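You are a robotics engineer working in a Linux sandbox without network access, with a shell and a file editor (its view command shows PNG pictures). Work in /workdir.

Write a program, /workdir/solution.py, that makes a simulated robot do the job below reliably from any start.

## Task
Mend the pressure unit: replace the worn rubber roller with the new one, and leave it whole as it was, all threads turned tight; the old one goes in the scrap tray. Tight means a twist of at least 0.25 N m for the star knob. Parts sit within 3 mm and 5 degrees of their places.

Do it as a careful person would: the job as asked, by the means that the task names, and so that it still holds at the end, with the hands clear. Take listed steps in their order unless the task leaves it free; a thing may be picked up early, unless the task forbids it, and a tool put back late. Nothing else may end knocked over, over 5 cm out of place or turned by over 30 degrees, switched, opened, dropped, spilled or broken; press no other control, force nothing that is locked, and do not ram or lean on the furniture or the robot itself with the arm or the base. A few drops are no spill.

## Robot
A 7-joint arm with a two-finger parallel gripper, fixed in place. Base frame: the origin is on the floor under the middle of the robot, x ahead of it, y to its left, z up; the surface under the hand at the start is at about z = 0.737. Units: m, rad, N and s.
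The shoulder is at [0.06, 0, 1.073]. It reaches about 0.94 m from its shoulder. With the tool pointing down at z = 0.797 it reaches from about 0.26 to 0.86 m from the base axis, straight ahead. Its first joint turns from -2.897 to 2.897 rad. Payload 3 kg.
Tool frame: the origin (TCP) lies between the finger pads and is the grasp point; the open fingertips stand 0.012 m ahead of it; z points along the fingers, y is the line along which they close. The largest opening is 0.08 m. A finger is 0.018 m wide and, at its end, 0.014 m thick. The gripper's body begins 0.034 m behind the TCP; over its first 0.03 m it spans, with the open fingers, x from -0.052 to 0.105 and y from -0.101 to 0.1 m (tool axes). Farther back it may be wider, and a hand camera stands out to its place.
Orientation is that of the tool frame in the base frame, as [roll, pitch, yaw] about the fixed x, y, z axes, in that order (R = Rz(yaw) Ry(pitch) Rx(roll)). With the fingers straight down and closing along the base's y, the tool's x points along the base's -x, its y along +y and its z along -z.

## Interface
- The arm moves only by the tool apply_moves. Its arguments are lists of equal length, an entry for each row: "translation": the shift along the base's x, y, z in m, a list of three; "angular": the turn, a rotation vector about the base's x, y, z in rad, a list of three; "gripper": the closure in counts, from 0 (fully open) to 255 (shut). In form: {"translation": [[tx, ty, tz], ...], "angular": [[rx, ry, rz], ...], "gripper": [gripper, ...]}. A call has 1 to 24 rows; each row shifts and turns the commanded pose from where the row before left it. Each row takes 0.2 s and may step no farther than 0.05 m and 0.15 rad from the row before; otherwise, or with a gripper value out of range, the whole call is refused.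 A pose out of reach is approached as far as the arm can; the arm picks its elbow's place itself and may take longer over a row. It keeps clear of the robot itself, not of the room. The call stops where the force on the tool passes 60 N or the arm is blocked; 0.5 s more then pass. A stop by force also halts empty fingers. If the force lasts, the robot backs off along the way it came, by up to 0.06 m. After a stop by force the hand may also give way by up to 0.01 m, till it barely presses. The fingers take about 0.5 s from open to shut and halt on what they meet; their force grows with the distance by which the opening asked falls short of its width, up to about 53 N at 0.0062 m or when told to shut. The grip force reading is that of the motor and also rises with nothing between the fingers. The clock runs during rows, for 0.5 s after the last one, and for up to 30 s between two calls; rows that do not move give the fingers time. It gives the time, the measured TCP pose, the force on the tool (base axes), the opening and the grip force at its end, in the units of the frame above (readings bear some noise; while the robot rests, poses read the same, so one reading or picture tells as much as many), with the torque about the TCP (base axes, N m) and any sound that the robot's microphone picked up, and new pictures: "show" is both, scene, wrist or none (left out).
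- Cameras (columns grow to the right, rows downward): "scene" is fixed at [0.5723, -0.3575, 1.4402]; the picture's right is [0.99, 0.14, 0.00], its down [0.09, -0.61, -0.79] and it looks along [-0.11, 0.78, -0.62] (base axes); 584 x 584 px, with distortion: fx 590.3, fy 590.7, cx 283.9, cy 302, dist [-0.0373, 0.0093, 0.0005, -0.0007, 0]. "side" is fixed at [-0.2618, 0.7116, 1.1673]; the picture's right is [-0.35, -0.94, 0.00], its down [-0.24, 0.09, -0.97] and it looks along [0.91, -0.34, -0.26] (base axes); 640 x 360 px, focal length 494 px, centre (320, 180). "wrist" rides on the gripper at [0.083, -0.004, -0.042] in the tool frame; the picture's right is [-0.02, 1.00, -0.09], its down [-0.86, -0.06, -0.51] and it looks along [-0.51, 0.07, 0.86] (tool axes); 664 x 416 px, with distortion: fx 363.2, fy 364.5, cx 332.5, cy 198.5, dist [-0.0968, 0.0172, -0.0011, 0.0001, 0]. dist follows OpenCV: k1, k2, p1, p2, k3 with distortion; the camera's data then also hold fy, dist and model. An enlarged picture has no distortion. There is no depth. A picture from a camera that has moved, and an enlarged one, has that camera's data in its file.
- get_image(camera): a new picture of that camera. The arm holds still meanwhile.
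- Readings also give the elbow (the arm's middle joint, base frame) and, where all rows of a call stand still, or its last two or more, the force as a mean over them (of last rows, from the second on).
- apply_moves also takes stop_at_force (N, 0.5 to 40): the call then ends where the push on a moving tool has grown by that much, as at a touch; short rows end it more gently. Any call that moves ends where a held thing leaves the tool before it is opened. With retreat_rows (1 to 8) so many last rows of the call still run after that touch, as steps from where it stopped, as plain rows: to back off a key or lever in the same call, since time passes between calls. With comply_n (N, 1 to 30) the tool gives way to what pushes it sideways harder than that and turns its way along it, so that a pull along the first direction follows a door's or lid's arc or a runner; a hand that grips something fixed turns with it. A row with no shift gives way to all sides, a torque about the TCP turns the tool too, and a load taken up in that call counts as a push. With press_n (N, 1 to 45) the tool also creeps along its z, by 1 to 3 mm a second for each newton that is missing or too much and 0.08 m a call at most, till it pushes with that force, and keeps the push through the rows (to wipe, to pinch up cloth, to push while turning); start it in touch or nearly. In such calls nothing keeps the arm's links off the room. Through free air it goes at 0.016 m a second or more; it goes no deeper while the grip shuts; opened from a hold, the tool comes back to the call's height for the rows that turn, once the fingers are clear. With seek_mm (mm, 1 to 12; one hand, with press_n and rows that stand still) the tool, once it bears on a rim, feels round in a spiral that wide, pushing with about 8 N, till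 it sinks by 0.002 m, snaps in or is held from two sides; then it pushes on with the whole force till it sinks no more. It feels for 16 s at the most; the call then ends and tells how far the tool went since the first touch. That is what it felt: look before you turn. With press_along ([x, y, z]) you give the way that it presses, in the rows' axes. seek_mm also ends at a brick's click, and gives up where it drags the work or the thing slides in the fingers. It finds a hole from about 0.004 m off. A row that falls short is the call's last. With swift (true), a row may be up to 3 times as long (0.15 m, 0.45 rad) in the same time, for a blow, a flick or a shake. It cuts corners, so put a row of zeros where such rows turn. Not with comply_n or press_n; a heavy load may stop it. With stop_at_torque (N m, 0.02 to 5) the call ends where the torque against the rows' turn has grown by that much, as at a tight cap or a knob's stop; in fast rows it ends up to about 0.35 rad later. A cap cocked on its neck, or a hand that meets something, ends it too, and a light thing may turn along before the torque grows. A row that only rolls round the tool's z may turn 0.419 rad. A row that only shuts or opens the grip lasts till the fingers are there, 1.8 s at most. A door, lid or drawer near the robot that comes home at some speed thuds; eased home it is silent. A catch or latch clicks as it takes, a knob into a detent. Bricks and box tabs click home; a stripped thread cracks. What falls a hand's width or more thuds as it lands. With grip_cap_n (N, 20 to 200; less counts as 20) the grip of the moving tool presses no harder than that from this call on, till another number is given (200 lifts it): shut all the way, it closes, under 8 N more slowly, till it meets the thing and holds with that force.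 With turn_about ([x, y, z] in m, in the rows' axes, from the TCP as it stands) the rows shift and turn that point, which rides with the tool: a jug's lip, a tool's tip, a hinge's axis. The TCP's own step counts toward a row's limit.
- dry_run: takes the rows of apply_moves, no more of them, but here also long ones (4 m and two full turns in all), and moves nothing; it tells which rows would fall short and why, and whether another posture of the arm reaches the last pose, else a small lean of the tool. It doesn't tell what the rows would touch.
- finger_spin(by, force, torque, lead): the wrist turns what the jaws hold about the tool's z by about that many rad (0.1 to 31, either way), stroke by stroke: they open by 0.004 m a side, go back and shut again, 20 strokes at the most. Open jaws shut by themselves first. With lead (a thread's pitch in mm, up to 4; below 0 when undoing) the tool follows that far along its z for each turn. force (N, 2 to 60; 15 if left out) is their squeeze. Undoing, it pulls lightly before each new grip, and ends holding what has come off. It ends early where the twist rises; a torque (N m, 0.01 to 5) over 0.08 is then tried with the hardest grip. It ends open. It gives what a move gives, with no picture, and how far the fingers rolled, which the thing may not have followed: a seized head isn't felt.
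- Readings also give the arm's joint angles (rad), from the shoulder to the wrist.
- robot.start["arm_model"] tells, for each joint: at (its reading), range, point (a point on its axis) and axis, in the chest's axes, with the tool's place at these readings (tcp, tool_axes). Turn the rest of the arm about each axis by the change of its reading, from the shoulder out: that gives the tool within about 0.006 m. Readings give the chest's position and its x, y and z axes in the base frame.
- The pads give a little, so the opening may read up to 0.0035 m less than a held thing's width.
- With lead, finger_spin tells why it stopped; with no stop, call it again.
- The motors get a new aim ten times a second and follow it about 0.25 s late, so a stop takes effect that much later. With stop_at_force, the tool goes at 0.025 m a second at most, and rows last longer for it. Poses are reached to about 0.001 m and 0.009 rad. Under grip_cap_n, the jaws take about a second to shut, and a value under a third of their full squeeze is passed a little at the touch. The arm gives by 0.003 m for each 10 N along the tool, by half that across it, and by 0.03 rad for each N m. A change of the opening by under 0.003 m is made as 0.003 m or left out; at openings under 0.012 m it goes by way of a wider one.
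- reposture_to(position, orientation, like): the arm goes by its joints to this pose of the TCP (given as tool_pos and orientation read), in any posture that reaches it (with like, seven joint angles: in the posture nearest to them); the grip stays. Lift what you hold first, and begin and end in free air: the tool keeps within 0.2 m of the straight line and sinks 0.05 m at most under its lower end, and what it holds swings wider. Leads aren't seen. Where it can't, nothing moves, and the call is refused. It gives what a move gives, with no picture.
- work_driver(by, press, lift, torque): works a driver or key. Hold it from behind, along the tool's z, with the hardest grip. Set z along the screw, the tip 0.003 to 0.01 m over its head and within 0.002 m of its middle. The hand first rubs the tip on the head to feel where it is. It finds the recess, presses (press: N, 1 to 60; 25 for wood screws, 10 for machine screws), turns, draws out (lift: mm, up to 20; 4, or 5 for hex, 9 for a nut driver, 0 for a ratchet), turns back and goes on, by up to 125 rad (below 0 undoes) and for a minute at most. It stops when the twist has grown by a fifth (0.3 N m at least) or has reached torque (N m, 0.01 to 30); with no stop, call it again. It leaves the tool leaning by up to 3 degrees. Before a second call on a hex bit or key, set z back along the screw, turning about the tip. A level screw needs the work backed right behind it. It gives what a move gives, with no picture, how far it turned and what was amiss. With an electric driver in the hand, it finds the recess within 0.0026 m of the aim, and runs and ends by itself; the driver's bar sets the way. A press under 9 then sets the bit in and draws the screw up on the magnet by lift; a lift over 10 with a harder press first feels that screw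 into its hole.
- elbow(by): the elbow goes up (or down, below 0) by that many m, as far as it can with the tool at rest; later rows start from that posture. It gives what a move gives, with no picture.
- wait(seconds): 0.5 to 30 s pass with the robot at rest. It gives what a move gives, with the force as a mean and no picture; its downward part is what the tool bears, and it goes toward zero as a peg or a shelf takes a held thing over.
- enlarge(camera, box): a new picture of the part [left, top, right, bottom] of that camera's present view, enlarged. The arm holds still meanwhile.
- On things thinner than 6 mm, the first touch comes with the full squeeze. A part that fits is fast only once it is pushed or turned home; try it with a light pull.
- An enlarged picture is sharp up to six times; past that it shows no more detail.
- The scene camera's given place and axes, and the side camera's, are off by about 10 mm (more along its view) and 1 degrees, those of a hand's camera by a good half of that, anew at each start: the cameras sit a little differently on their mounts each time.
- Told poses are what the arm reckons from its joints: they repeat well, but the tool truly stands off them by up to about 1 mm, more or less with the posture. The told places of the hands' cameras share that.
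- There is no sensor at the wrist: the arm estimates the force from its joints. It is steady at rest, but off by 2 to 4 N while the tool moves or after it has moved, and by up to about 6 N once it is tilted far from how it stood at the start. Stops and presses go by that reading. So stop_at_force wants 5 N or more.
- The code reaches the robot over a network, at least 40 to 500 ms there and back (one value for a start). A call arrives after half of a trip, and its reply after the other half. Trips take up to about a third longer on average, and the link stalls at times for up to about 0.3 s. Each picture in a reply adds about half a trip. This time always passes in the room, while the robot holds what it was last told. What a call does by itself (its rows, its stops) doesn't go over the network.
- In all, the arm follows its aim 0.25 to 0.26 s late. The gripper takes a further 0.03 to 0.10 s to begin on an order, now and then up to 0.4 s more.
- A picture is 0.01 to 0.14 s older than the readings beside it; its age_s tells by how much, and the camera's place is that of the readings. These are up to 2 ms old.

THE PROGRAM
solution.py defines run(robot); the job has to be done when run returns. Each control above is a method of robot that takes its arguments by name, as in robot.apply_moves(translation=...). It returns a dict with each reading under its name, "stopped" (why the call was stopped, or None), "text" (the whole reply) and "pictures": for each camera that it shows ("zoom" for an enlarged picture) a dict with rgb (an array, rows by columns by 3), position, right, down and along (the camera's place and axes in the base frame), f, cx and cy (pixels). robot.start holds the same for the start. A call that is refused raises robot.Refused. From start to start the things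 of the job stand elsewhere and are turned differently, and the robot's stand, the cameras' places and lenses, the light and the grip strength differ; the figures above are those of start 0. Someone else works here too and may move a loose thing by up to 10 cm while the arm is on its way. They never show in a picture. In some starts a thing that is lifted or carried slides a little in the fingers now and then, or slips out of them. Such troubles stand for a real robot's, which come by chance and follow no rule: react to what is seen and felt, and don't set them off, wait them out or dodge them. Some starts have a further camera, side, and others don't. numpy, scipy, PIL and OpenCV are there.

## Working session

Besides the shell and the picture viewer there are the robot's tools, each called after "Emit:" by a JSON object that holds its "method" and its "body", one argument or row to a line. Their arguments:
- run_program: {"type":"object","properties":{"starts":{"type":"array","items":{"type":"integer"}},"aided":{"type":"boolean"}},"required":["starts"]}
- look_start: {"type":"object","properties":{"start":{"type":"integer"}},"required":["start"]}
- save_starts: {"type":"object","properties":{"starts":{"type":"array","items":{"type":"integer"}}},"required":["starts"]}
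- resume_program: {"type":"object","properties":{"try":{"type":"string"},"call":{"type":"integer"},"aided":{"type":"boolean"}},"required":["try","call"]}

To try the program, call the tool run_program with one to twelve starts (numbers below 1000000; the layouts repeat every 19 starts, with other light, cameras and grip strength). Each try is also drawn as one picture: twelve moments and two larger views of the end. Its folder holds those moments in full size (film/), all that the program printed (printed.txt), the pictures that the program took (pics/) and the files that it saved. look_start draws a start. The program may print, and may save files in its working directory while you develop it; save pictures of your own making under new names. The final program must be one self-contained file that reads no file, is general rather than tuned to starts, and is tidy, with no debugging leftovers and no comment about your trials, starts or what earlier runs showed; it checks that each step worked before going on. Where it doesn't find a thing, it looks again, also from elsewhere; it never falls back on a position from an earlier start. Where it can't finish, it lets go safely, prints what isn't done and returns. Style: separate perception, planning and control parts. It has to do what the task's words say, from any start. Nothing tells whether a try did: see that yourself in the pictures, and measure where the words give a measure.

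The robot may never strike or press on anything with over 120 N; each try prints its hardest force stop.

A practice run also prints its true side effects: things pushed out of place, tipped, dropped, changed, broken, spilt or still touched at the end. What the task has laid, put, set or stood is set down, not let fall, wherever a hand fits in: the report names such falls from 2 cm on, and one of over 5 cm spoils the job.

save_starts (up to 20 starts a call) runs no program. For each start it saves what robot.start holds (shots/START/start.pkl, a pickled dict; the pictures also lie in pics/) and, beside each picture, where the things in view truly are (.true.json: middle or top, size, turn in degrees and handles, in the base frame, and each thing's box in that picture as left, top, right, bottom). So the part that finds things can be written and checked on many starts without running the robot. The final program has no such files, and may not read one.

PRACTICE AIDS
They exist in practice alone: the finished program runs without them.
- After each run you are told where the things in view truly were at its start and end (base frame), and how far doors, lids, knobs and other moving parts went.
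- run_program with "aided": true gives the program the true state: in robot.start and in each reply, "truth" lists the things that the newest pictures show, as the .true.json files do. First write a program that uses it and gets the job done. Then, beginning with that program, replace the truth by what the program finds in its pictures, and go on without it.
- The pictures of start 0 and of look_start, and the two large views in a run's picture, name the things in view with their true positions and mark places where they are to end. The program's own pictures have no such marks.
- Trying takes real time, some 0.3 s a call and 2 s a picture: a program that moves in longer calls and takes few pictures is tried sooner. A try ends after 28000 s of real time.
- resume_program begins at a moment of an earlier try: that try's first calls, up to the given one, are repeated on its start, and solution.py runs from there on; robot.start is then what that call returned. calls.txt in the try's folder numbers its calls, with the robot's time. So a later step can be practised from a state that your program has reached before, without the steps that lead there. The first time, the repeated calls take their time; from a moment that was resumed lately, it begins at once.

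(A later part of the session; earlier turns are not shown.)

View /workdir/view/scenes0.png

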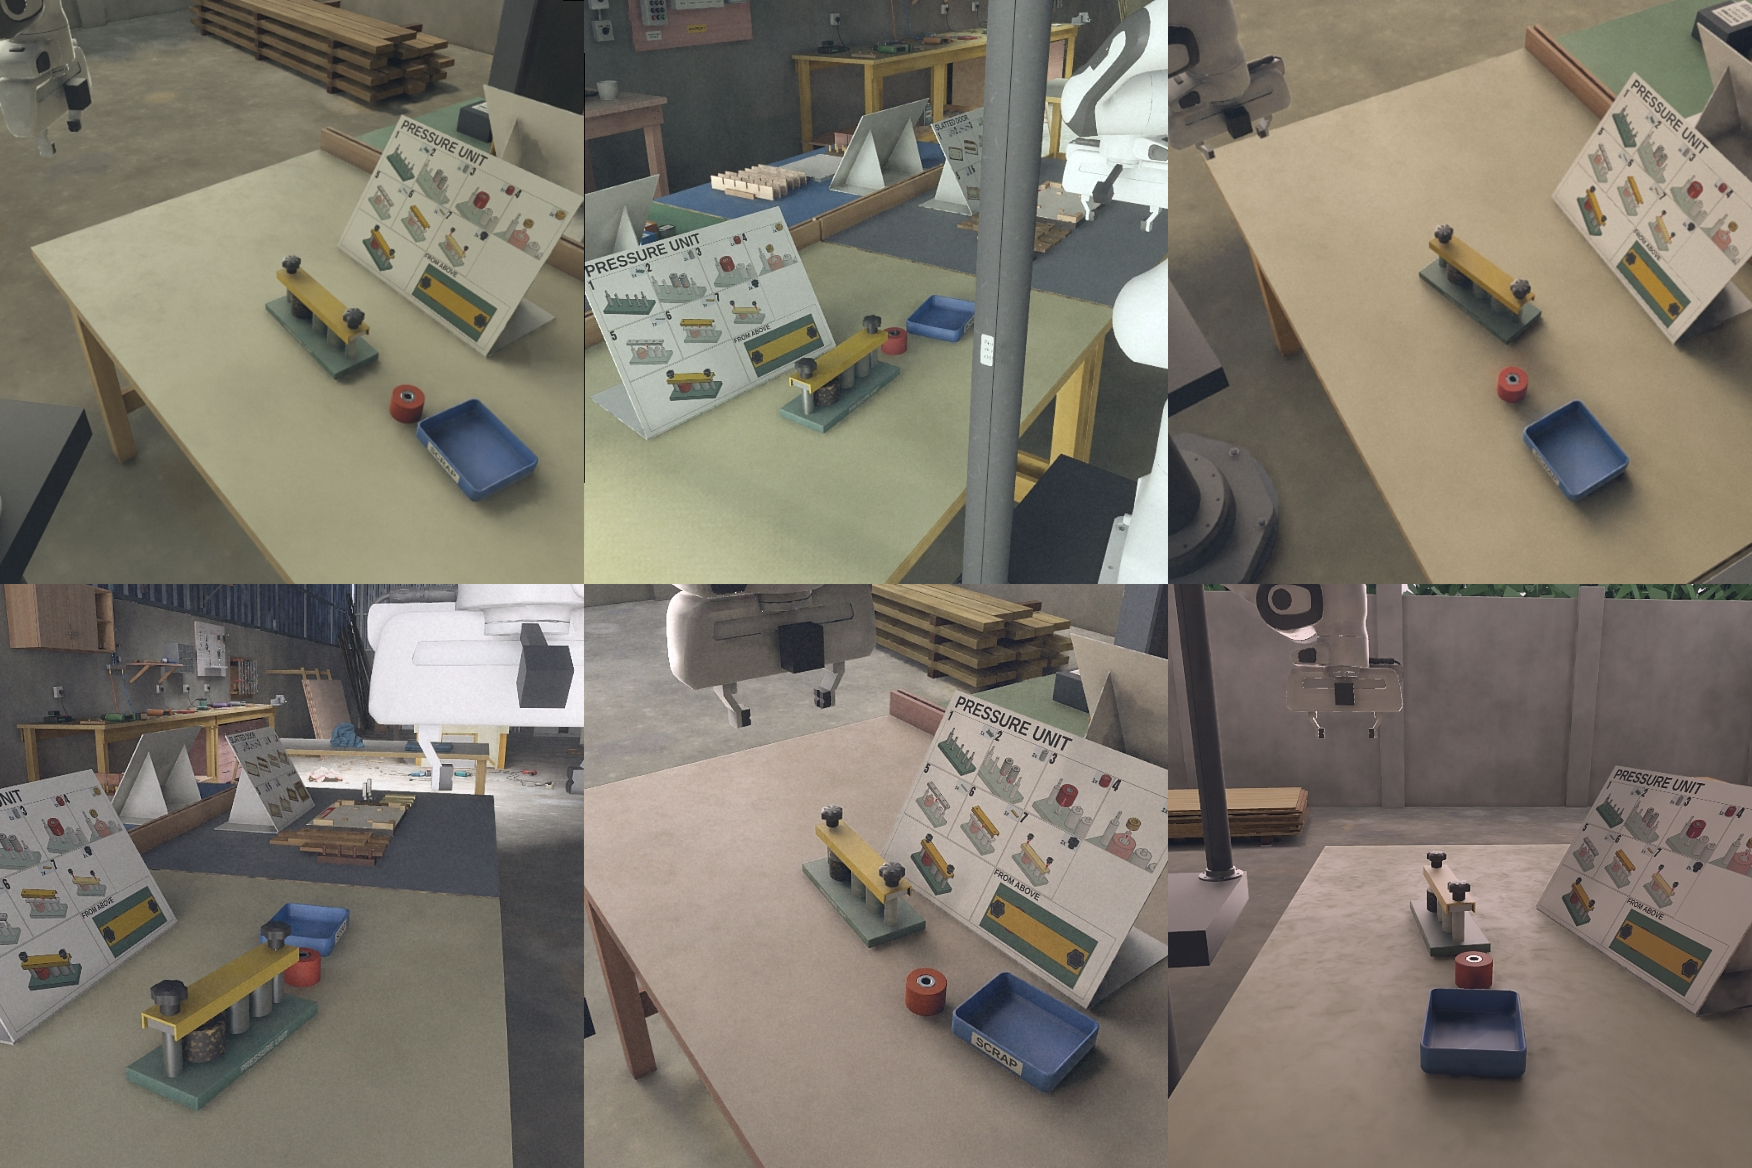

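View /workdir/view/scenes6.png

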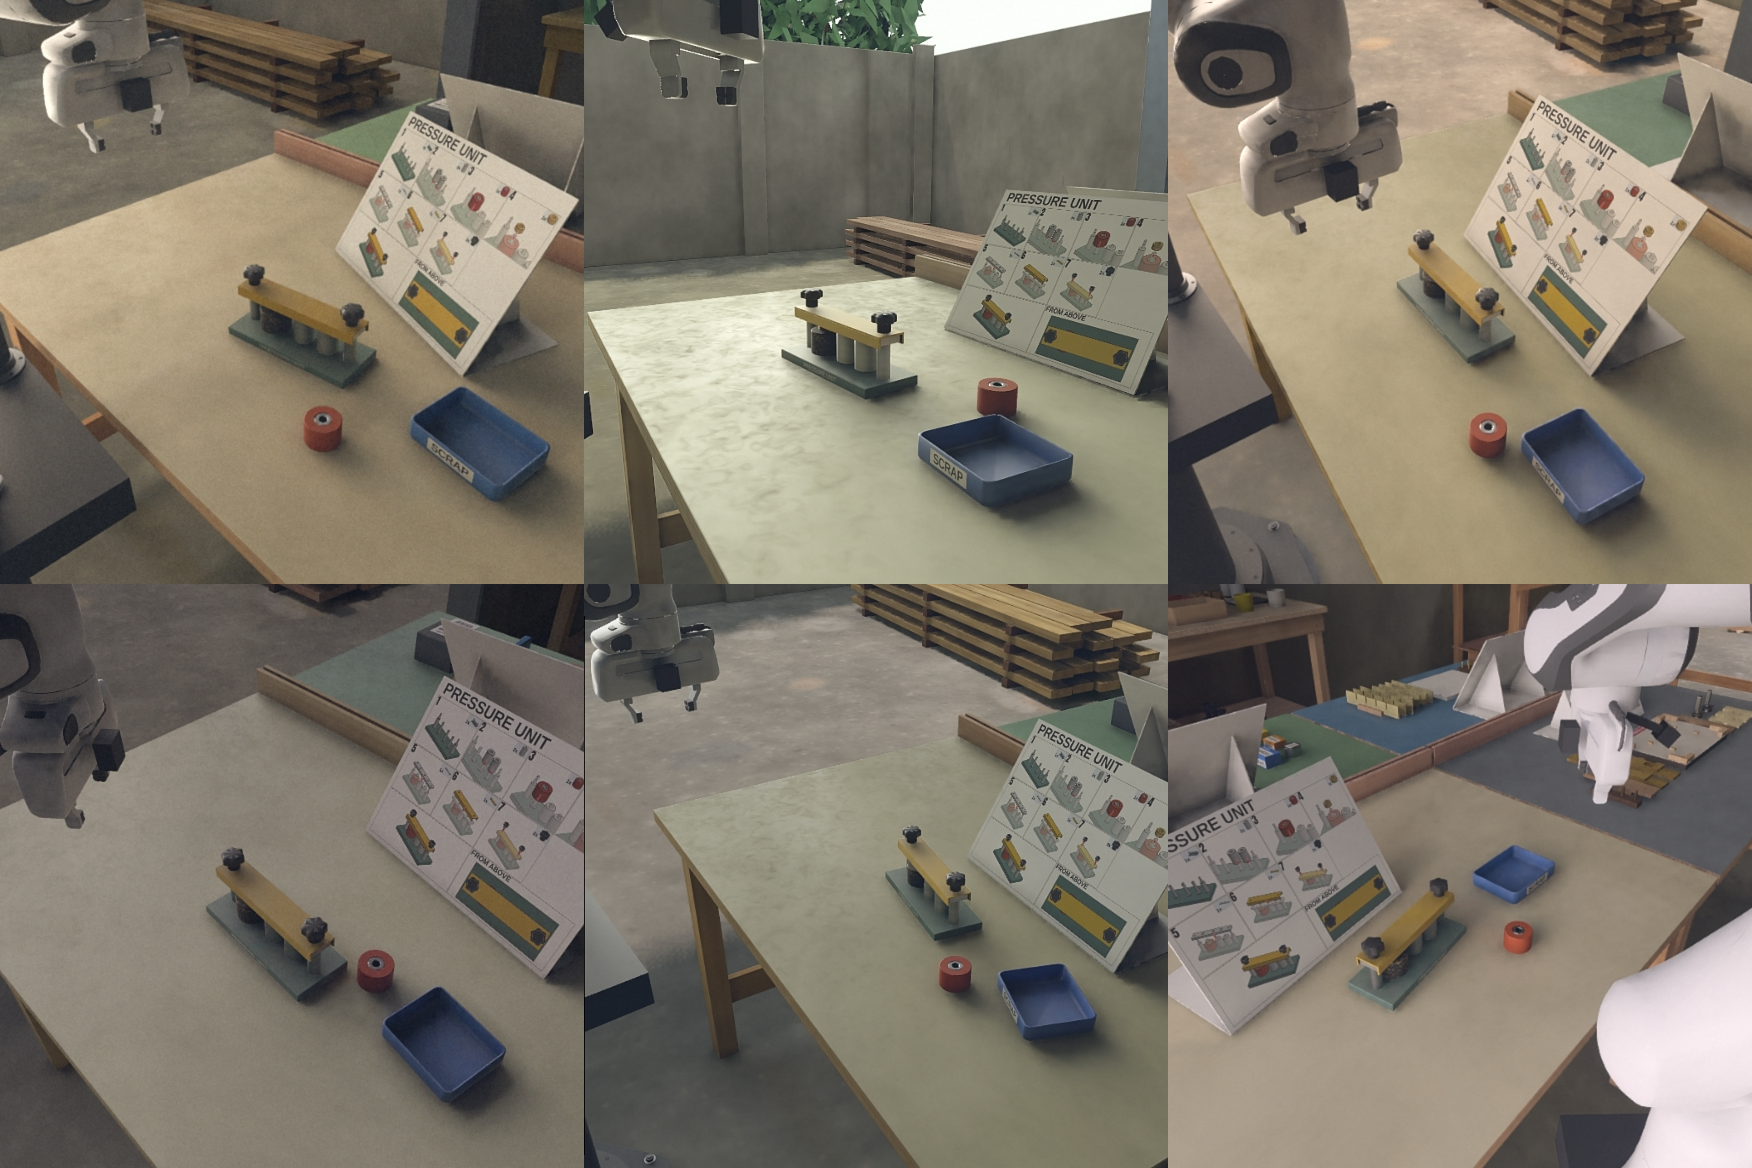

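View /workdir/view/scenes12.png

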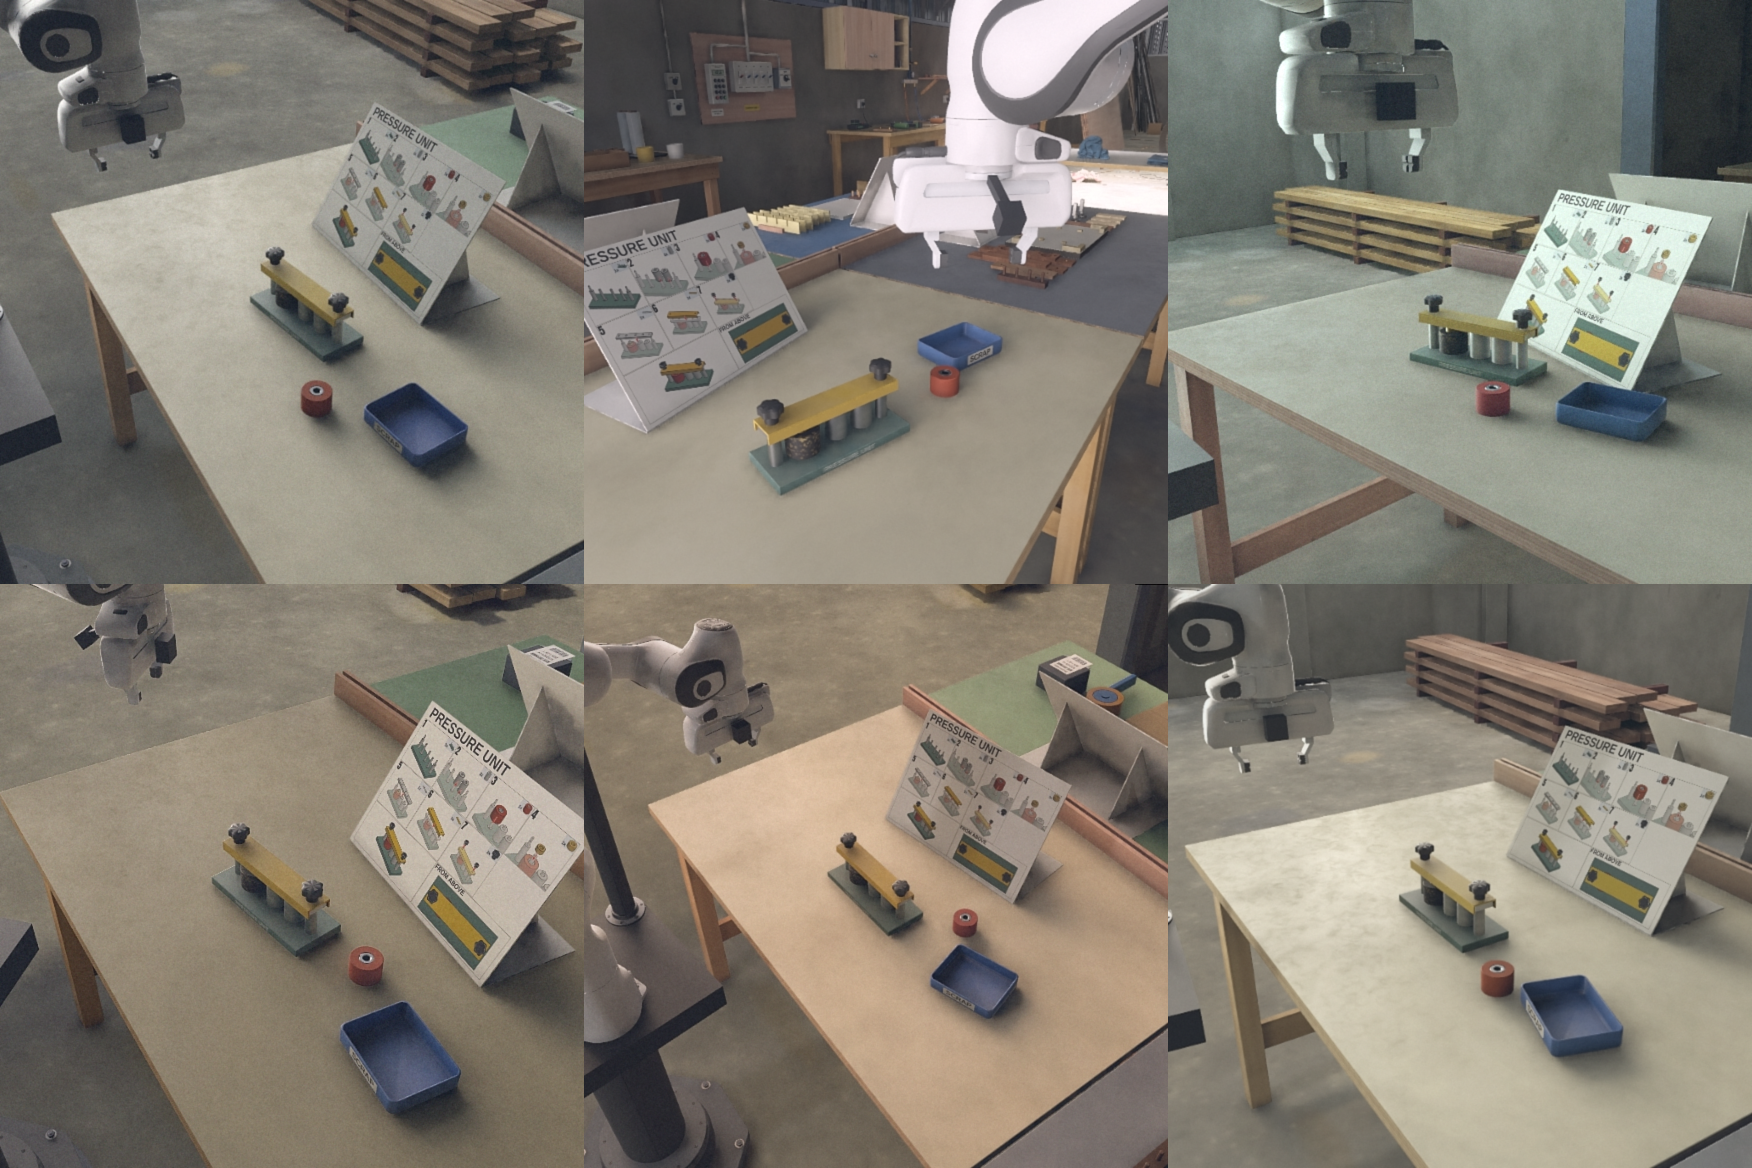

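```bash
cd /workdir; cat > dev/tr.py <<'E'
import json,glob,sys
def truth(i):
    T={}
    for f in sorted(glob.glob(f'/workdir/shots/{i}/pics/*.true.json')):
        for t in json.load(open(f))['things']:
            k=(t['name'],tuple(t.get('centre',t.get('top'))))
            T[k]=t
    return list(T.values())
if __name__=='__main__':
    for i in map(int,sys.argv[1:]):
        print('--',i)
        for t in sorted(truth(i),key=lambda t:t['name']):
            print('  ',t['name'],t.get('centre',t.get('top')),t['size'],t['yaw'],t.get('tilt'),t.get('foot_top_z'))
E
python3 dev/tr.py $(seq 0 19)
```

```text
-- 0
   bridge plate [0.51, 0.449, 0.81] [0.211, 0.034, 0.011] -49.0 0 [0.804, 0.816]
   finger guard [0.51, 0.449, 0.81] [0.216, 0.044, 0.017] -49.0 0 [0.802, 0.818]
   new roller [0.662, 0.282, 0.755] [0.05, 0.05, 0.035] 33.0 0 [0.737, 0.773]
   scrap [0.758, 0.214, 0.741] [0.13, 0.109] -55.0 None None
   star knob [0.45, 0.518, 0.832] [0.035, 0.035, 0.027] 87.0 0 [0.819, 0.846]
   star knob [0.569, 0.38, 0.833] [0.035, 0.035, 0.027] -106.0 0 [0.819, 0.846]
   steel roller [0.515, 0.443, 0.779] [0.034, 0.034, 0.048] -49.0 0 [0.755, 0.804]
   steel roller [0.544, 0.409, 0.779] [0.034, 0.034, 0.048] -49.0 0 [0.755, 0.804]
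   worn rubber roller [0.478, 0.486, 0.773] [0.05, 0.05, 0.035] -49.0 0 [0.755, 0.79]
-- 1
   bridge plate [0.106, 0.606, 0.812] [0.217, 0.034, 0.011] 2.0 0 [0.806, 0.817]
   finger guard [0.106, 0.606, 0.812] [0.222, 0.045, 0.017] 2.0 0 [0.803, 0.82]
   new roller [0.297, 0.629, 0.755] [0.052, 0.052, 0.036] -35.0 0 [0.737, 0.773]
   scrap [0.45, 0.608, 0.741] [0.143, 0.111] 11.0 None None
   star knob [0.013, 0.602, 0.834] [0.036, 0.036, 0.028] 2.0 0 [0.82, 0.848]
   star knob [0.2, 0.609, 0.836] [0.036, 0.036, 0.028] 90.0 0 [0.822, 0.849]
   steel roller [0.114, 0.606, 0.78] [0.034, 0.034, 0.05] 2.0 0 [0.755, 0.805]
   steel roller [0.16, 0.607, 0.78] [0.034, 0.034, 0.05] 2.0 0 [0.755, 0.805]
   worn rubber roller [0.057, 0.604, 0.773] [0.052, 0.052, 0.036] 2.0 0 [0.755, 0.792]
-- 2
   bridge plate [0.282, 0.68, 0.808] [0.215, 0.034, 0.011] 11.0 0 [0.802, 0.814]
   finger guard [0.282, 0.68, 0.808] [0.221, 0.045, 0.017] 11.0 0 [0.799, 0.816]
   new roller [0.481, 0.605, 0.752] [0.051, 0.051, 0.036] -62.0 0 [0.734, 0.77]
   scrap [0.633, 0.616, 0.737] [0.133, 0.11] -3.0 None None
   star knob [0.19, 0.663, 0.83] [0.036, 0.036, 0.028] 11.0 0 [0.816, 0.844]
   star knob [0.373, 0.697, 0.832] [0.036, 0.036, 0.028] -136.0 0 [0.818, 0.846]
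   steel roller [0.289, 0.682, 0.776] [0.034, 0.034, 0.049] 11.0 0 [0.752, 0.801]
   steel roller [0.334, 0.69, 0.776] [0.034, 0.034, 0.049] 11.0 0 [0.752, 0.801]
   worn rubber roller [0.233, 0.671, 0.77] [0.051, 0.051, 0.036] 11.0 0 [0.752, 0.788]
-- 3
   brass collar [0.223, 0.651, 0.794] [0.028, 0.028, 0.014] -22.0 0 [0.787, 0.801]
   bridge plate [0.271, 0.632, 0.808] [0.224, 0.036, 0.012] -22.0 0 [0.802, 0.814]
   finger guard [0.271, 0.632, 0.808] [0.23, 0.047, 0.018] -22.0 0 [0.799, 0.817]
   new roller [0.459, 0.579, 0.749] [0.054, 0.054, 0.038] 67.0 0 [0.731, 0.768]
   scrap [0.618, 0.597, 0.735] [0.143, 0.109] -7.0 None None
   star knob [0.181, 0.668, 0.831] [0.038, 0.038, 0.029] -22.0 0 [0.817, 0.846]
   star knob [0.361, 0.596, 0.834] [0.038, 0.038, 0.029] 42.0 0 [0.82, 0.848]
   steel roller [0.279, 0.629, 0.775] [0.036, 0.036, 0.052] -22.0 0 [0.749, 0.801]
   steel roller [0.323, 0.611, 0.775] [0.036, 0.036, 0.052] -22.0 0 [0.749, 0.801]
   worn rubber roller [0.223, 0.651, 0.768] [0.054, 0.054, 0.038] -22.0 0 [0.749, 0.787]
-- 4
   brass collar [0.129, 0.627, 0.795] [0.026, 0.026, 0.013] -7.0 0 [0.788, 0.802]
   bridge plate [0.177, 0.621, 0.808] [0.212, 0.034, 0.011] -7.0 0 [0.802, 0.814]
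   finger guard [0.177, 0.621, 0.808] [0.217, 0.044, 0.017] -7.0 0 [0.8, 0.817]
   new roller [0.409, 0.559, 0.753] [0.051, 0.051, 0.036] -85.0 0 [0.735, 0.771]
   roller base [0.177, 0.621, 0.782] [0.225, 0.094, 0.094] -7.0 0 [0.735, 0.829]
   scrap [0.522, 0.614, 0.739] [0.13, 0.104] 10.0 None None
   star knob [0.086, 0.632, 0.832] [0.036, 0.036, 0.027] -35.0 0 [0.819, 0.846]
   star knob [0.268, 0.61, 0.83] [0.036, 0.036, 0.027] -7.0 0 [0.816, 0.844]
   steel roller [0.185, 0.62, 0.777] [0.034, 0.034, 0.049] -7.0 0 [0.753, 0.802]
   steel roller [0.229, 0.615, 0.777] [0.034, 0.034, 0.049] -7.0 0 [0.753, 0.802]
   worn rubber roller [0.129, 0.627, 0.771] [0.051, 0.051, 0.036] -7.0 0 [0.753, 0.788]
-- 5
   bridge plate [0.176, 0.614, 0.806] [0.217, 0.034, 0.011] 3.0 0 [0.8, 0.811]
   finger guard [0.176, 0.614, 0.806] [0.222, 0.045, 0.017] 3.0 0 [0.797, 0.814]
   new roller [0.386, 0.622, 0.749] [0.052, 0.052, 0.036] -45.0 0 [0.731, 0.767]
   roller base [0.176, 0.614, 0.779] [0.23, 0.096, 0.096] 3.0 0 [0.731, 0.827]
   scrap [0.531, 0.594, 0.735] [0.128, 0.104] -11.0 None None
   star knob [0.082, 0.609, 0.829] [0.036, 0.036, 0.028] -161.0 0 [0.815, 0.843]
   star knob [0.27, 0.619, 0.828] [0.036, 0.036, 0.028] 3.0 0 [0.814, 0.842]
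   steel roller [0.184, 0.614, 0.774] [0.034, 0.034, 0.05] 3.0 0 [0.749, 0.799]
   steel roller [0.23, 0.617, 0.774] [0.034, 0.034, 0.05] 3.0 0 [0.749, 0.799]
   worn rubber roller [0.126, 0.611, 0.767] [0.052, 0.052, 0.036] 3.0 0 [0.749, 0.786]
-- 6
   bridge plate [0.109, 0.56, 0.812] [0.215, 0.034, 0.011] 10.0 0 [0.807, 0.818]
   finger guard [0.109, 0.56, 0.812] [0.22, 0.045, 0.017] 10.0 0 [0.804, 0.821]
   new roller [0.277, 0.445, 0.756] [0.051, 0.051, 0.036] -112.0 0 [0.738, 0.774]
   roller base [0.109, 0.56, 0.786] [0.228, 0.095, 0.095] 10.0 0 [0.738, 0.833]
   scrap [0.429, 0.581, 0.743] [0.143, 0.104] -5.0 None None
   star knob [0.017, 0.544, 0.835] [0.036, 0.036, 0.028] 10.0 0 [0.821, 0.849]
   star knob [0.2, 0.577, 0.836] [0.036, 0.036, 0.028] 90.0 0 [0.822, 0.85]
   steel roller [0.116, 0.562, 0.781] [0.034, 0.034, 0.049] 10.0 0 [0.756, 0.806]
   steel roller [0.161, 0.57, 0.781] [0.034, 0.034, 0.049] 10.0 0 [0.756, 0.806]
   worn rubber roller [0.06, 0.552, 0.774] [0.051, 0.051, 0.036] 10.0 0 [0.756, 0.793]
-- 7
   brass collar [0.427, 0.46, 0.796] [0.027, 0.027, 0.014] -36.0 0 [0.789, 0.803]
   bridge plate [0.468, 0.43, 0.809] [0.22, 0.035, 0.012] -36.0 0 [0.803, 0.815]
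   finger guard [0.468, 0.43, 0.809] [0.226, 0.046, 0.018] -36.0 0 [0.801, 0.818]
   new roller [0.713, 0.338, 0.752] [0.053, 0.053, 0.037] -115.0 0 [0.733, 0.77]
   scrap [0.725, 0.173, 0.737] [0.124, 0.112] -45.0 None None
   star knob [0.391, 0.486, 0.833] [0.037, 0.037, 0.028] 91.0 0 [0.818, 0.847]
   star knob [0.546, 0.374, 0.832] [0.037, 0.037, 0.028] -36.0 0 [0.818, 0.846]
   steel roller [0.475, 0.426, 0.777] [0.035, 0.035, 0.051] -36.0 0 [0.752, 0.803]
   steel roller [0.513, 0.398, 0.777] [0.035, 0.035, 0.051] -36.0 0 [0.752, 0.803]
   worn rubber roller [0.427, 0.46, 0.77] [0.053, 0.053, 0.037] -36.0 0 [0.752, 0.789]
-- 8
   bridge plate [0.168, 0.544, 0.807] [0.214, 0.034, 0.011] -3.0 0 [0.801, 0.812]
   finger guard [0.168, 0.544, 0.807] [0.219, 0.044, 0.017] -3.0 0 [0.798, 0.815]
   new roller [0.414, 0.423, 0.751] [0.051, 0.051, 0.036] 93.0 0 [0.733, 0.769]
   roller base [0.168, 0.544, 0.78] [0.227, 0.095, 0.095] -3.0 0 [0.733, 0.828]
   scrap [0.521, 0.495, 0.737] [0.131, 0.1] -7.0 None None
   star knob [0.075, 0.548, 0.829] [0.036, 0.036, 0.027] 114.0 0 [0.816, 0.843]
   star knob [0.26, 0.539, 0.829] [0.036, 0.036, 0.027] -3.0 0 [0.815, 0.843]
   steel roller [0.175, 0.543, 0.776] [0.034, 0.034, 0.049] -3.0 0 [0.751, 0.8]
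   steel roller [0.221, 0.541, 0.776] [0.034, 0.034, 0.049] -3.0 0 [0.751, 0.8]
   worn rubber roller [0.119, 0.546, 0.769] [0.051, 0.051, 0.036] -3.0 0 [0.751, 0.787]
-- 9
   bridge plate [0.602, 0.442, 0.819] [0.221, 0.035, 0.012] -45.0 0 [0.813, 0.824]
   finger guard [0.602, 0.442, 0.819] [0.227, 0.046, 0.018] -45.0 0 [0.81, 0.827]
   new roller [0.76, 0.377, 0.761] [0.053, 0.053, 0.037] 130.0 0 [0.742, 0.779]
   roller base [0.602, 0.442, 0.791] [0.235, 0.098, 0.098] -45.0 0 [0.742, 0.84]
   scrap [0.85, 0.269, 0.746] [0.125, 0.103] 130.0 None None
   star knob [0.534, 0.51, 0.842] [0.037, 0.037, 0.028] 109.0 0 [0.828, 0.856]
   star knob [0.67, 0.375, 0.842] [0.037, 0.037, 0.028] -45.0 0 [0.827, 0.856]
   steel roller [0.608, 0.437, 0.786] [0.035, 0.035, 0.051] -45.0 0 [0.761, 0.812]
   steel roller [0.641, 0.404, 0.786] [0.035, 0.035, 0.051] -45.0 0 [0.761, 0.812]
   worn rubber roller [0.566, 0.478, 0.779] [0.053, 0.053, 0.037] -45.0 0 [0.761, 0.798]
-- 10
   bridge plate [0.262, 0.715, 0.803] [0.209, 0.033, 0.011] -14.0 0 [0.798, 0.809]
   finger guard [0.262, 0.715, 0.803] [0.215, 0.043, 0.017] -14.0 0 [0.795, 0.811]
   new roller [0.462, 0.602, 0.748] [0.05, 0.05, 0.035] -124.0 0 [0.731, 0.766]
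   scrap [0.587, 0.674, 0.735] [0.125, 0.105] -24.0 None None
   star knob [0.174, 0.737, 0.825] [0.035, 0.035, 0.027] -14.0 0 [0.811, 0.838]
   star knob [0.35, 0.694, 0.827] [0.035, 0.035, 0.027] -160.0 0 [0.813, 0.84]
   steel roller [0.269, 0.714, 0.773] [0.033, 0.033, 0.048] -14.0 0 [0.748, 0.797]
   steel roller [0.312, 0.703, 0.773] [0.033, 0.033, 0.048] -14.0 0 [0.748, 0.797]
   worn rubber roller [0.215, 0.727, 0.766] [0.05, 0.05, 0.035] -14.0 0 [0.748, 0.784]
-- 11
   bridge plate [0.374, -0.431, 0.812] [0.212, 0.034, 0.011] -123.0 0 [0.806, 0.817]
   finger guard [0.374, -0.431, 0.812] [0.217, 0.044, 0.017] -123.0 0 [0.803, 0.82]
   new roller [0.184, -0.463, 0.756] [0.051, 0.051, 0.036] -77.0 0 [0.739, 0.774]
   roller base [0.374, -0.431, 0.785] [0.225, 0.094, 0.094] -123.0 0 [0.739, 0.832]
   scrap [0.17, -0.665, 0.743] [0.14, 0.107] -132.0 None None
   scrap tray [0.17, -0.665, 0.754] [0.147, 0.113, 0.03] -132.0 0 [0.739, 0.769]
   star knob [0.424, -0.353, 0.834] [0.036, 0.036, 0.027] -123.0 0 [0.82, 0.847]
   star knob [0.325, -0.508, 0.834] [0.036, 0.036, 0.027] 34.0 0 [0.821, 0.848]
   steel roller [0.37, -0.437, 0.781] [0.034, 0.034, 0.049] -123.0 0 [0.756, 0.805]
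   steel roller [0.346, -0.475, 0.781] [0.034, 0.034, 0.049] -123.0 0 [0.756, 0.805]
   worn rubber roller [0.401, -0.39, 0.774] [0.051, 0.051, 0.036] -123.0 0 [0.756, 0.792]
-- 12
   bridge plate [0.152, 0.696, 0.808] [0.215, 0.034, 0.011] 6.0 0 [0.802, 0.813]
   finger guard [0.152, 0.696, 0.808] [0.221, 0.045, 0.017] 6.0 0 [0.799, 0.816]
   new roller [0.357, 0.59, 0.751] [0.051, 0.051, 0.036] 162.0 0 [0.733, 0.769]
   roller base [0.152, 0.696, 0.781] [0.229, 0.095, 0.095] 6.0 0 [0.733, 0.828]
   scrap [0.481, 0.695, 0.737] [0.125, 0.104] 3.0 None None
   star knob [0.059, 0.686, 0.831] [0.036, 0.036, 0.028] 125.0 0 [0.818, 0.845]
   star knob [0.245, 0.706, 0.83] [0.036, 0.036, 0.028] 6.0 0 [0.816, 0.844]
   steel roller [0.16, 0.696, 0.776] [0.034, 0.034, 0.05] 6.0 0 [0.751, 0.801]
   steel roller [0.205, 0.701, 0.776] [0.034, 0.034, 0.05] 6.0 0 [0.751, 0.801]
   worn rubber roller [0.103, 0.69, 0.769] [0.051, 0.051, 0.036] 6.0 0 [0.751, 0.788]
-- 13
   brass collar [0.443, 0.559, 0.8] [0.027, 0.027, 0.013] -58.0 0 [0.793, 0.807]
   bridge plate [0.469, 0.517, 0.813] [0.215, 0.034, 0.011] -58.0 0 [0.808, 0.819]
   finger guard [0.469, 0.517, 0.813] [0.221, 0.045, 0.017] -58.0 0 [0.805, 0.822]
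   new roller [0.602, 0.316, 0.757] [0.051, 0.051, 0.036] -103.0 0 [0.739, 0.775]
   roller base [0.469, 0.517, 0.787] [0.229, 0.095, 0.095] -58.0 0 [0.739, 0.834]
   scrap [0.735, 0.255, 0.743] [0.135, 0.102] -58.0 None None
   star knob [0.42, 0.596, 0.837] [0.036, 0.036, 0.028] -145.0 0 [0.823, 0.85]
   star knob [0.519, 0.438, 0.836] [0.036, 0.036, 0.028] 47.0 0 [0.822, 0.85]
   steel roller [0.473, 0.511, 0.782] [0.034, 0.034, 0.05] -58.0 0 [0.757, 0.807]
   steel roller [0.498, 0.472, 0.782] [0.034, 0.034, 0.05] -58.0 0 [0.757, 0.807]
   worn rubber roller [0.443, 0.559, 0.775] [0.051, 0.051, 0.036] -58.0 0 [0.757, 0.793]
-- 14
   brass collar [0.06, 0.696, 0.796] [0.027, 0.027, 0.013] 14.0 0 [0.789, 0.803]
   bridge plate [0.108, 0.708, 0.809] [0.214, 0.034, 0.011] 14.0 0 [0.804, 0.815]
   finger guard [0.108, 0.708, 0.809] [0.22, 0.045, 0.017] 14.0 0 [0.801, 0.818]
   new roller [0.272, 0.6, 0.753] [0.051, 0.051, 0.036] -86.0 0 [0.735, 0.771]
   scrap [0.413, 0.7, 0.74] [0.126, 0.096] -163.0 None None
   star knob [0.018, 0.686, 0.831] [0.036, 0.036, 0.027] 14.0 0 [0.818, 0.845]
   star knob [0.198, 0.73, 0.834] [0.036, 0.036, 0.027] -41.0 0 [0.82, 0.847]
   steel roller [0.115, 0.709, 0.778] [0.034, 0.034, 0.049] 14.0 0 [0.753, 0.803]
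   steel roller [0.159, 0.72, 0.778] [0.034, 0.034, 0.049] 14.0 0 [0.753, 0.803]
   worn rubber roller [0.06, 0.696, 0.771] [0.051, 0.051, 0.036] 14.0 0 [0.753, 0.789]
-- 15
   brass collar [0.509, 0.398, 0.801] [0.028, 0.028, 0.014] -36.0 0 [0.794, 0.808]
   bridge plate [0.55, 0.367, 0.815] [0.225, 0.036, 0.012] -36.0 0 [0.809, 0.821]
   finger guard [0.55, 0.367, 0.815] [0.231, 0.047, 0.018] -36.0 0 [0.806, 0.824]
   new roller [0.732, 0.25, 0.756] [0.054, 0.054, 0.038] -48.0 0 [0.737, 0.775]
   roller base [0.55, 0.367, 0.787] [0.239, 0.099, 0.099] -36.0 0 [0.737, 0.837]
   scrap [0.807, 0.093, 0.742] [0.143, 0.11] -50.0 None None
   star knob [0.472, 0.425, 0.838] [0.038, 0.038, 0.029] -36.0 0 [0.824, 0.853]
   star knob [0.629, 0.309, 0.839] [0.038, 0.038, 0.029] 102.0 0 [0.824, 0.853]
   steel roller [0.557, 0.362, 0.782] [0.036, 0.036, 0.052] -36.0 0 [0.756, 0.808]
   steel roller [0.595, 0.334, 0.782] [0.036, 0.036, 0.052] -36.0 0 [0.756, 0.808]
   worn rubber roller [0.509, 0.398, 0.775] [0.054, 0.054, 0.038] -36.0 0 [0.756, 0.794]
-- 16
   bridge plate [0.189, 0.62, 0.828] [0.225, 0.036, 0.012] -5.0 0 [0.822, 0.834]
   finger guard [0.189, 0.62, 0.828] [0.231, 0.047, 0.018] -5.0 0 [0.819, 0.837]
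   new roller [0.399, 0.7, 0.769] [0.054, 0.054, 0.038] -122.0 0 [0.75, 0.788]
   scrap [0.518, 0.599, 0.754] [0.143, 0.111] 11.0 None None
   star knob [0.091, 0.629, 0.851] [0.038, 0.038, 0.029] -5.0 0 [0.837, 0.865]
   star knob [0.286, 0.61, 0.852] [0.038, 0.038, 0.029] -139.0 0 [0.837, 0.866]
   steel roller [0.196, 0.619, 0.795] [0.036, 0.036, 0.052] -5.0 0 [0.769, 0.821]
   steel roller [0.244, 0.614, 0.795] [0.036, 0.036, 0.052] -5.0 0 [0.769, 0.821]
   worn rubber roller [0.137, 0.625, 0.788] [0.054, 0.054, 0.038] -5.0 0 [0.769, 0.807]
-- 17
   bridge plate [0.08, 0.678, 0.821] [0.217, 0.035, 0.012] 6.0 0 [0.815, 0.827]
   finger guard [0.08, 0.678, 0.821] [0.223, 0.045, 0.017] 6.0 0 [0.813, 0.83]
   new roller [0.318, 0.647, 0.764] [0.052, 0.052, 0.037] 25.0 0 [0.746, 0.783]
   roller base [0.08, 0.678, 0.794] [0.231, 0.096, 0.096] 6.0 0 [0.746, 0.842]
   scrap [0.443, 0.699, 0.75] [0.142, 0.1] -11.0 None None
   star knob [-0.014, 0.668, 0.846] [0.037, 0.037, 0.028] 69.0 0 [0.832, 0.86]
   star knob [0.174, 0.688, 0.844] [0.037, 0.037, 0.028] 6.0 0 [0.83, 0.858]
   steel roller [0.087, 0.679, 0.79] [0.035, 0.035, 0.05] 6.0 0 [0.764, 0.815]
   steel roller [0.133, 0.684, 0.79] [0.035, 0.035, 0.05] 6.0 0 [0.764, 0.815]
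   worn rubber roller [0.03, 0.672, 0.783] [0.052, 0.052, 0.037] 6.0 0 [0.764, 0.801]
-- 18
   bridge plate [0.164, 0.523, 0.81] [0.211, 0.034, 0.011] 8.0 0 [0.805, 0.816]
   finger guard [0.164, 0.523, 0.81] [0.216, 0.044, 0.017] 8.0 0 [0.802, 0.819]
   new roller [0.343, 0.453, 0.755] [0.05, 0.05, 0.035] -148.0 0 [0.738, 0.773]
   scrap [0.518, 0.498, 0.742] [0.127, 0.104] 7.0 None None
   star knob [0.073, 0.511, 0.834] [0.035, 0.035, 0.027] 71.0 0 [0.82, 0.847]
   star knob [0.254, 0.535, 0.834] [0.035, 0.035, 0.027] 103.0 0 [0.82, 0.847]
   steel roller [0.171, 0.524, 0.78] [0.034, 0.034, 0.048] 8.0 0 [0.755, 0.804]
   steel roller [0.216, 0.53, 0.78] [0.034, 0.034, 0.048] 8.0 0 [0.755, 0.804]
   worn rubber roller [0.116, 0.517, 0.773] [0.05, 0.05, 0.035] 8.0 0 [0.755, 0.791]
-- 19
   brass collar [0.478, 0.486, 0.797] [0.026, 0.026, 0.013] -49.0 0 [0.79, 0.804]
   bridge plate [0.51, 0.449, 0.81] [0.211, 0.034, 0.011] -49.0 0 [0.804, 0.816]
   finger guard [0.51, 0.449, 0.81] [0.216, 0.044, 0.017] -49.0 0 [0.802, 0.818]
   new roller [0.662, 0.282, 0.755] [0.05, 0.05, 0.035] 33.0 0 [0.737, 0.773]
   roller base [0.51, 0.449, 0.784] [0.224, 0.093, 0.093] -49.0 0 [0.737, 0.831]
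   scrap [0.758, 0.214, 0.741] [0.13, 0.109] -55.0 None None
   star knob [0.45, 0.518, 0.832] [0.035, 0.035, 0.027] 87.0 0 [0.819, 0.846]
   star knob [0.569, 0.38, 0.833] [0.035, 0.035, 0.027] -106.0 0 [0.819, 0.846]
   steel roller [0.515, 0.443, 0.779] [0.034, 0.034, 0.048] -49.0 0 [0.755, 0.804]
   steel roller [0.544, 0.409, 0.779] [0.034, 0.034, 0.048] -49.0 0 [0.755, 0.804]
   worn rubber roller [0.478, 0.486, 0.773] [0.05, 0.05, 0.035] -49.0 0 [0.755, 0.79]
```

```bash
cd /workdir; cat > dev/lib0.py <<'E'
import numpy as np, pickle, time
from scipy.spatial.transform import Rotation as Rot
from PIL import Image

def down(yaw):
    """tool x along heading yaw, z down"""
    c,s=np.cos(yaw),np.sin(yaw)
    return np.array([[c,s,0],[s,-c,0],[0,0,-1.]])
class Arm:
    def __init__(s,robot,g=0):
        s.r=robot; s.last=robot.start; s.g=g; s.sync()
    def sync(s):
        s.p=np.array(s.last['tool_pos']); s.R=Rot.from_euler('xyz',s.last['orientation']).as_matrix()
    def rep(s,tag=''):
        l=s.last
        print(tag,'t',l['clock'],'p',l['tool_pos'],'o',l['orientation'],'F',l['ft_force'],'T',l['wrist_torque'],'w',l['gripper_width'],'gf',l['grasp_force'],'q',l['joint angles'],'stop',l['stopped'])
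    def go(s,p=None,R=None,g=None,step=0.04,astep=0.14,hold=0,**kw):
        p=s.p if p is None else np.array(p,float); R=s.R if R is None else R
        if g is not None: s.g=g
        d=p-s.p; rv=Rot.from_matrix(R@s.R.T).as_rotvec()
        n=max(1,int(np.ceil(max(np.linalg.norm(d)/step,np.linalg.norm(rv)/astep))))
        T=[(d/n).tolist()]*n+[[0,0,0]]*hold; A=[(rv/n).tolist()]*n+[[0,0,0]]*hold
        for k in range(0,len(T),24):
            s.last=s.r.apply_moves(translation=T[k:k+24],angular=A[k:k+24],gripper=[s.g]*len(T[k:k+24]),**kw)
            if s.last['stopped']: s.sync(); return s.last
        s.p=p; s.R=R
        return s.last
    def pic(s,name,cam='wrist',box=None):
        if box is None: r=s.r.get_image(camera=cam); p=r['pictures'][cam]
        else: r=s.r.enlarge(camera=cam,box=box); p=r['pictures']['zoom']
        Image.fromarray(p['rgb']).save(name+'.png')
        p=dict(p); p['tool_pos']=s.last['tool_pos']; p['orientation']=s.last['orientation']; p['truth']=r.get('truth')
        pickle.dump(p,open(name+'.pkl','wb'))
        return r
def things(r,name): return [t for t in r['truth'] if t['name']==name]
E
cat dev/lib0.py - > solution.py <<'E'
def run(robot):
    a=Arm(robot)
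    print(robot.start['truth'])
    T=robot.start['truth']
    if isinstance(T,dict): T=T['things']
    g=[t for t in T if t['name']=='finger guard'][0]
    c=np.array(g['centre']); yaw=np.radians(g['yaw'])
    u=np.array([np.cos(yaw),np.sin(yaw),0]); v=np.array([-u[1],u[0],0]); Z=np.array([0,0,1.])
    r=a.pic('leaf_scene','scene',[335,110,584,360]); print(r['text']); print({k:(x if k!='rgb' else x.shape) for k,x in r['pictures']['zoom'].items()}, list(r))
    a.pic('unit_scene','scene',[260,250,390,380])
    a.pic('unit_side','side',[220,215,420,335])
    a.go(c-0.07*v+0.25*Z,down(yaw-np.pi/2)); a.rep(); print(a.last['text'])
    a.pic('w1')
    R=Rot.from_rotvec(u*0.35).as_matrix()@down(yaw-np.pi/2)
    a.go(c+0.02*v+0.23*Z,R); a.rep()
    a.pic('w2')
    r=a.pic('w2z','wrist',[60,20,600,360]);print({k:(x if k!='rgb' else x.shape) for k,x in r['pictures']['zoom'].items()})
    a.pic('w2z1','wrist',[100,20,340,200]);a.pic('w2z2','wrist',[320,20,560,200]);a.pic('w2z3','wrist',[100,150,340,330]);a.pic('w2z4','wrist',[320,150,560,330])
    a.go(c+0.12*Z,down(yaw-np.pi/2)); a.rep()
    a.pic('w3')
    a.go(c+0.12*Z,down(yaw)); a.rep()
    a.pic('w4')
    a.go(c+0.07*Z+0.091*u,down(yaw)); a.rep()
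    a.pic('w5')
    r=a.pic('w5z','wrist',[230,180,430,380]);print({k:(x if k!='rgb' else x.shape) for k,x in r['pictures']['zoom'].items()})
    a.go(g=255); a.rep()
    a.pic('w6')
    a.pic('hand_scene','scene',[270,170,450,350])
    a.pic('hand_side','side',[260,130,420,260])
E
```

```text
(no output)
```

Emit:
{"method": "run_program", "body": {
  "starts": [0],
  "aided": true
}}

```text
start 0: the program ran to its end; ended at 18 s after 23 calls; force stops 0; side effects: none; picture: runs/002_start0/film.png
truly, at the start (base frame, m): new roller middle [0.662, 0.282, 0.755], turned 33.0 degrees; steel roller middle [0.515, 0.443, 0.779], turned -49.0 degrees; steel roller middle [0.544, 0.409, 0.779], turned -49.0 degrees; bridge plate middle [0.51, 0.449, 0.81], turned -49.0 degrees; finger guard middle [0.51, 0.449, 0.81], turned -49.0 degrees; star knob middle [0.45, 0.518, 0.832], turned 87.0 degrees; star knob middle [0.569, 0.38, 0.833], turned -106.0 degrees; worn rubber roller middle [0.478, 0.486, 0.773], turned -49.0 degrees; scrap top [0.758, 0.214, 0.741], turned -55.0 degrees
truly, at the end (base frame, m): new roller middle [0.662, 0.282, 0.755], turned 33.0 degrees; steel roller middle [0.515, 0.443, 0.779], turned -49.0 degrees; steel roller middle [0.544, 0.409, 0.779], turned -49.0 degrees; bridge plate middle [0.51, 0.449, 0.81], turned -49.0 degrees; finger guard middle [0.51, 0.449, 0.81], turned -49.0 degrees; star knob middle [0.45, 0.518, 0.832], turned 87.0 degrees; star knob middle [0.569, 0.38, 0.833], turned -106.0 degrees; worn rubber roller middle [0.478, 0.486, 0.773], turned -49.0 degrees; scrap top [0.758, 0.214, 0.741], turned -55.0 degrees; roller base middle [0.51, 0.449, 0.784], turned -49.0 degrees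; scrap tray middle [0.758, 0.214, 0.751], turned -55.0 degrees; roller leaflet middle [0.732, 0.642, 0.87], turned -48.0 degrees
 {'name': 'scrap', 'top': [0.758, 0.214, 0.741], 'size': [0.13, 0.109], 'yaw': -55.0}]
2.31 times; it has an f, cx and cy of its own
{'position': array([ 0.5723, -0.3575,  1.4402]), 'right': array([0.9904, 0.1381, 0.    ]), 'down': array([ 0.0853, -0.6113, -0.7868]), 'along': array([-0.1087,  0.7792, -0.6172]), 'f': 1361.4, 'cx': -118.1, 'cy': 449.0, 'age_s': 0.096, 'rgb': (584, 584, 3)} ['stopped', 'text', '2.31 times; it has an f, cx and cy of its own', 'truth', 'pictures']
 t 4.2 p [0.4571, 0.4034, 1.0595] o [3.141, -0.004, -2.426] F [-1.1, 1.4, -0.6] T [-0.2, -0.28, 0.06] w 0.08 gf 0.1 q [0.977, 0.068, -0.188, 2.016, 0.016, 1.063, 0.068] stop None
clock: 4.2
tool_pos: [0.4571, 0.4034, 1.0595]
orientation: [3.141, -0.004, -2.426]
ft_force: [-1.1, 1.4, -0.6]
wrist_torque: [-0.2, -0.28, 0.06]
gripper_width: 0.08
grasp_force: 0.1
joint angles: [0.977, 0.068, -0.188, 2.016, 0.016, 1.063, 0.068]
elbow: [0.1299, 0.0762, 1.383]
joints allow a turn about the tool's z of: [1.92, -3.665]
chest position: [0.0, -0.0, 1.073]
chest axes: [[1.0, 0.0, 0.0], [0.0, 1.0, 0.0], [0.0, 0.0, 1.0]]
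 t 6.5 p [0.5249, 0.4628, 1.0401] o [3.14, 0.352, -2.428] F [-1.1, -1.3, 0.0] T [0.14, -0.09, -0.13] w 0.08 gf 0.0 q [1.028, 0.208, -0.251, 2.005, 0.049, 0.585, 0.042] stop None
{'position': array([0.4579, 0.4   , 1.0513]), 'right': array([-0.6607,  0.745 ,  0.0927]), 'down': array([0.5188, 0.3638, 0.7737]), 'along': array([ 0.5425,  0.5592, -0.6268]), 'f': 412.0, 'cx': 335.4, 'cy': 217.5, 'age_s': 0.028, 'rgb': (415, 664, 3)}
 t 9.7 p [0.5101, 0.4494, 0.9302] o [-3.14, -0.003, -2.426] F [-1.9, 2.0, 1.4] T [-0.07, -0.23, -0.03] w 0.08 gf 0.0 q [0.972, 0.431, -0.204, 1.862, 0.11, 0.862, -0.002] stop None
 t 13.2 p [0.5106, 0.4492, 0.93] o [3.14, -0.002, -0.853] F [-0.9, 0.6, -0.6] T [-0.07, -0.13, 0.09] w 0.08 gf 0.1 q [0.75, 0.422, 0.037, 1.866, -0.023, 0.855, -1.489] stop None
 t 14.8 p [0.5701, 0.3805, 0.8796] o [3.142, 0.0, -0.852] F [-0.4, -0.8, -0.2] T [0.22, -0.04, -0.13] w 0.08 gf 0.0 q [0.627, 0.506, 0.016, 1.881, -0.01, 0.756, -1.642] stop None
{'position': array([0.6266, 0.3208, 0.9218]), 'right': array([-0.7639, -0.6392,  0.089 ]), 'down': array([-0.5178,  0.6893,  0.5067]), 'along': array([-0.3852,  0.341 , -0.8576]), 'f': 732.9, 'cx': 337.2, 'cy': 37.3, 'age_s': 0.027, 'rgb': (415, 664, 3)}
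 t 16.7 p [0.5699, 0.3804, 0.8797] o [3.142, -0.002, -0.853] F [-1.3, -0.5, -0.5] T [0.07, -0.09, 0.02] w 0.0 gf 39.3 q [0.628, 0.504, 0.014, 1.881, -0.012, 0.756, -1.639] stop None
```

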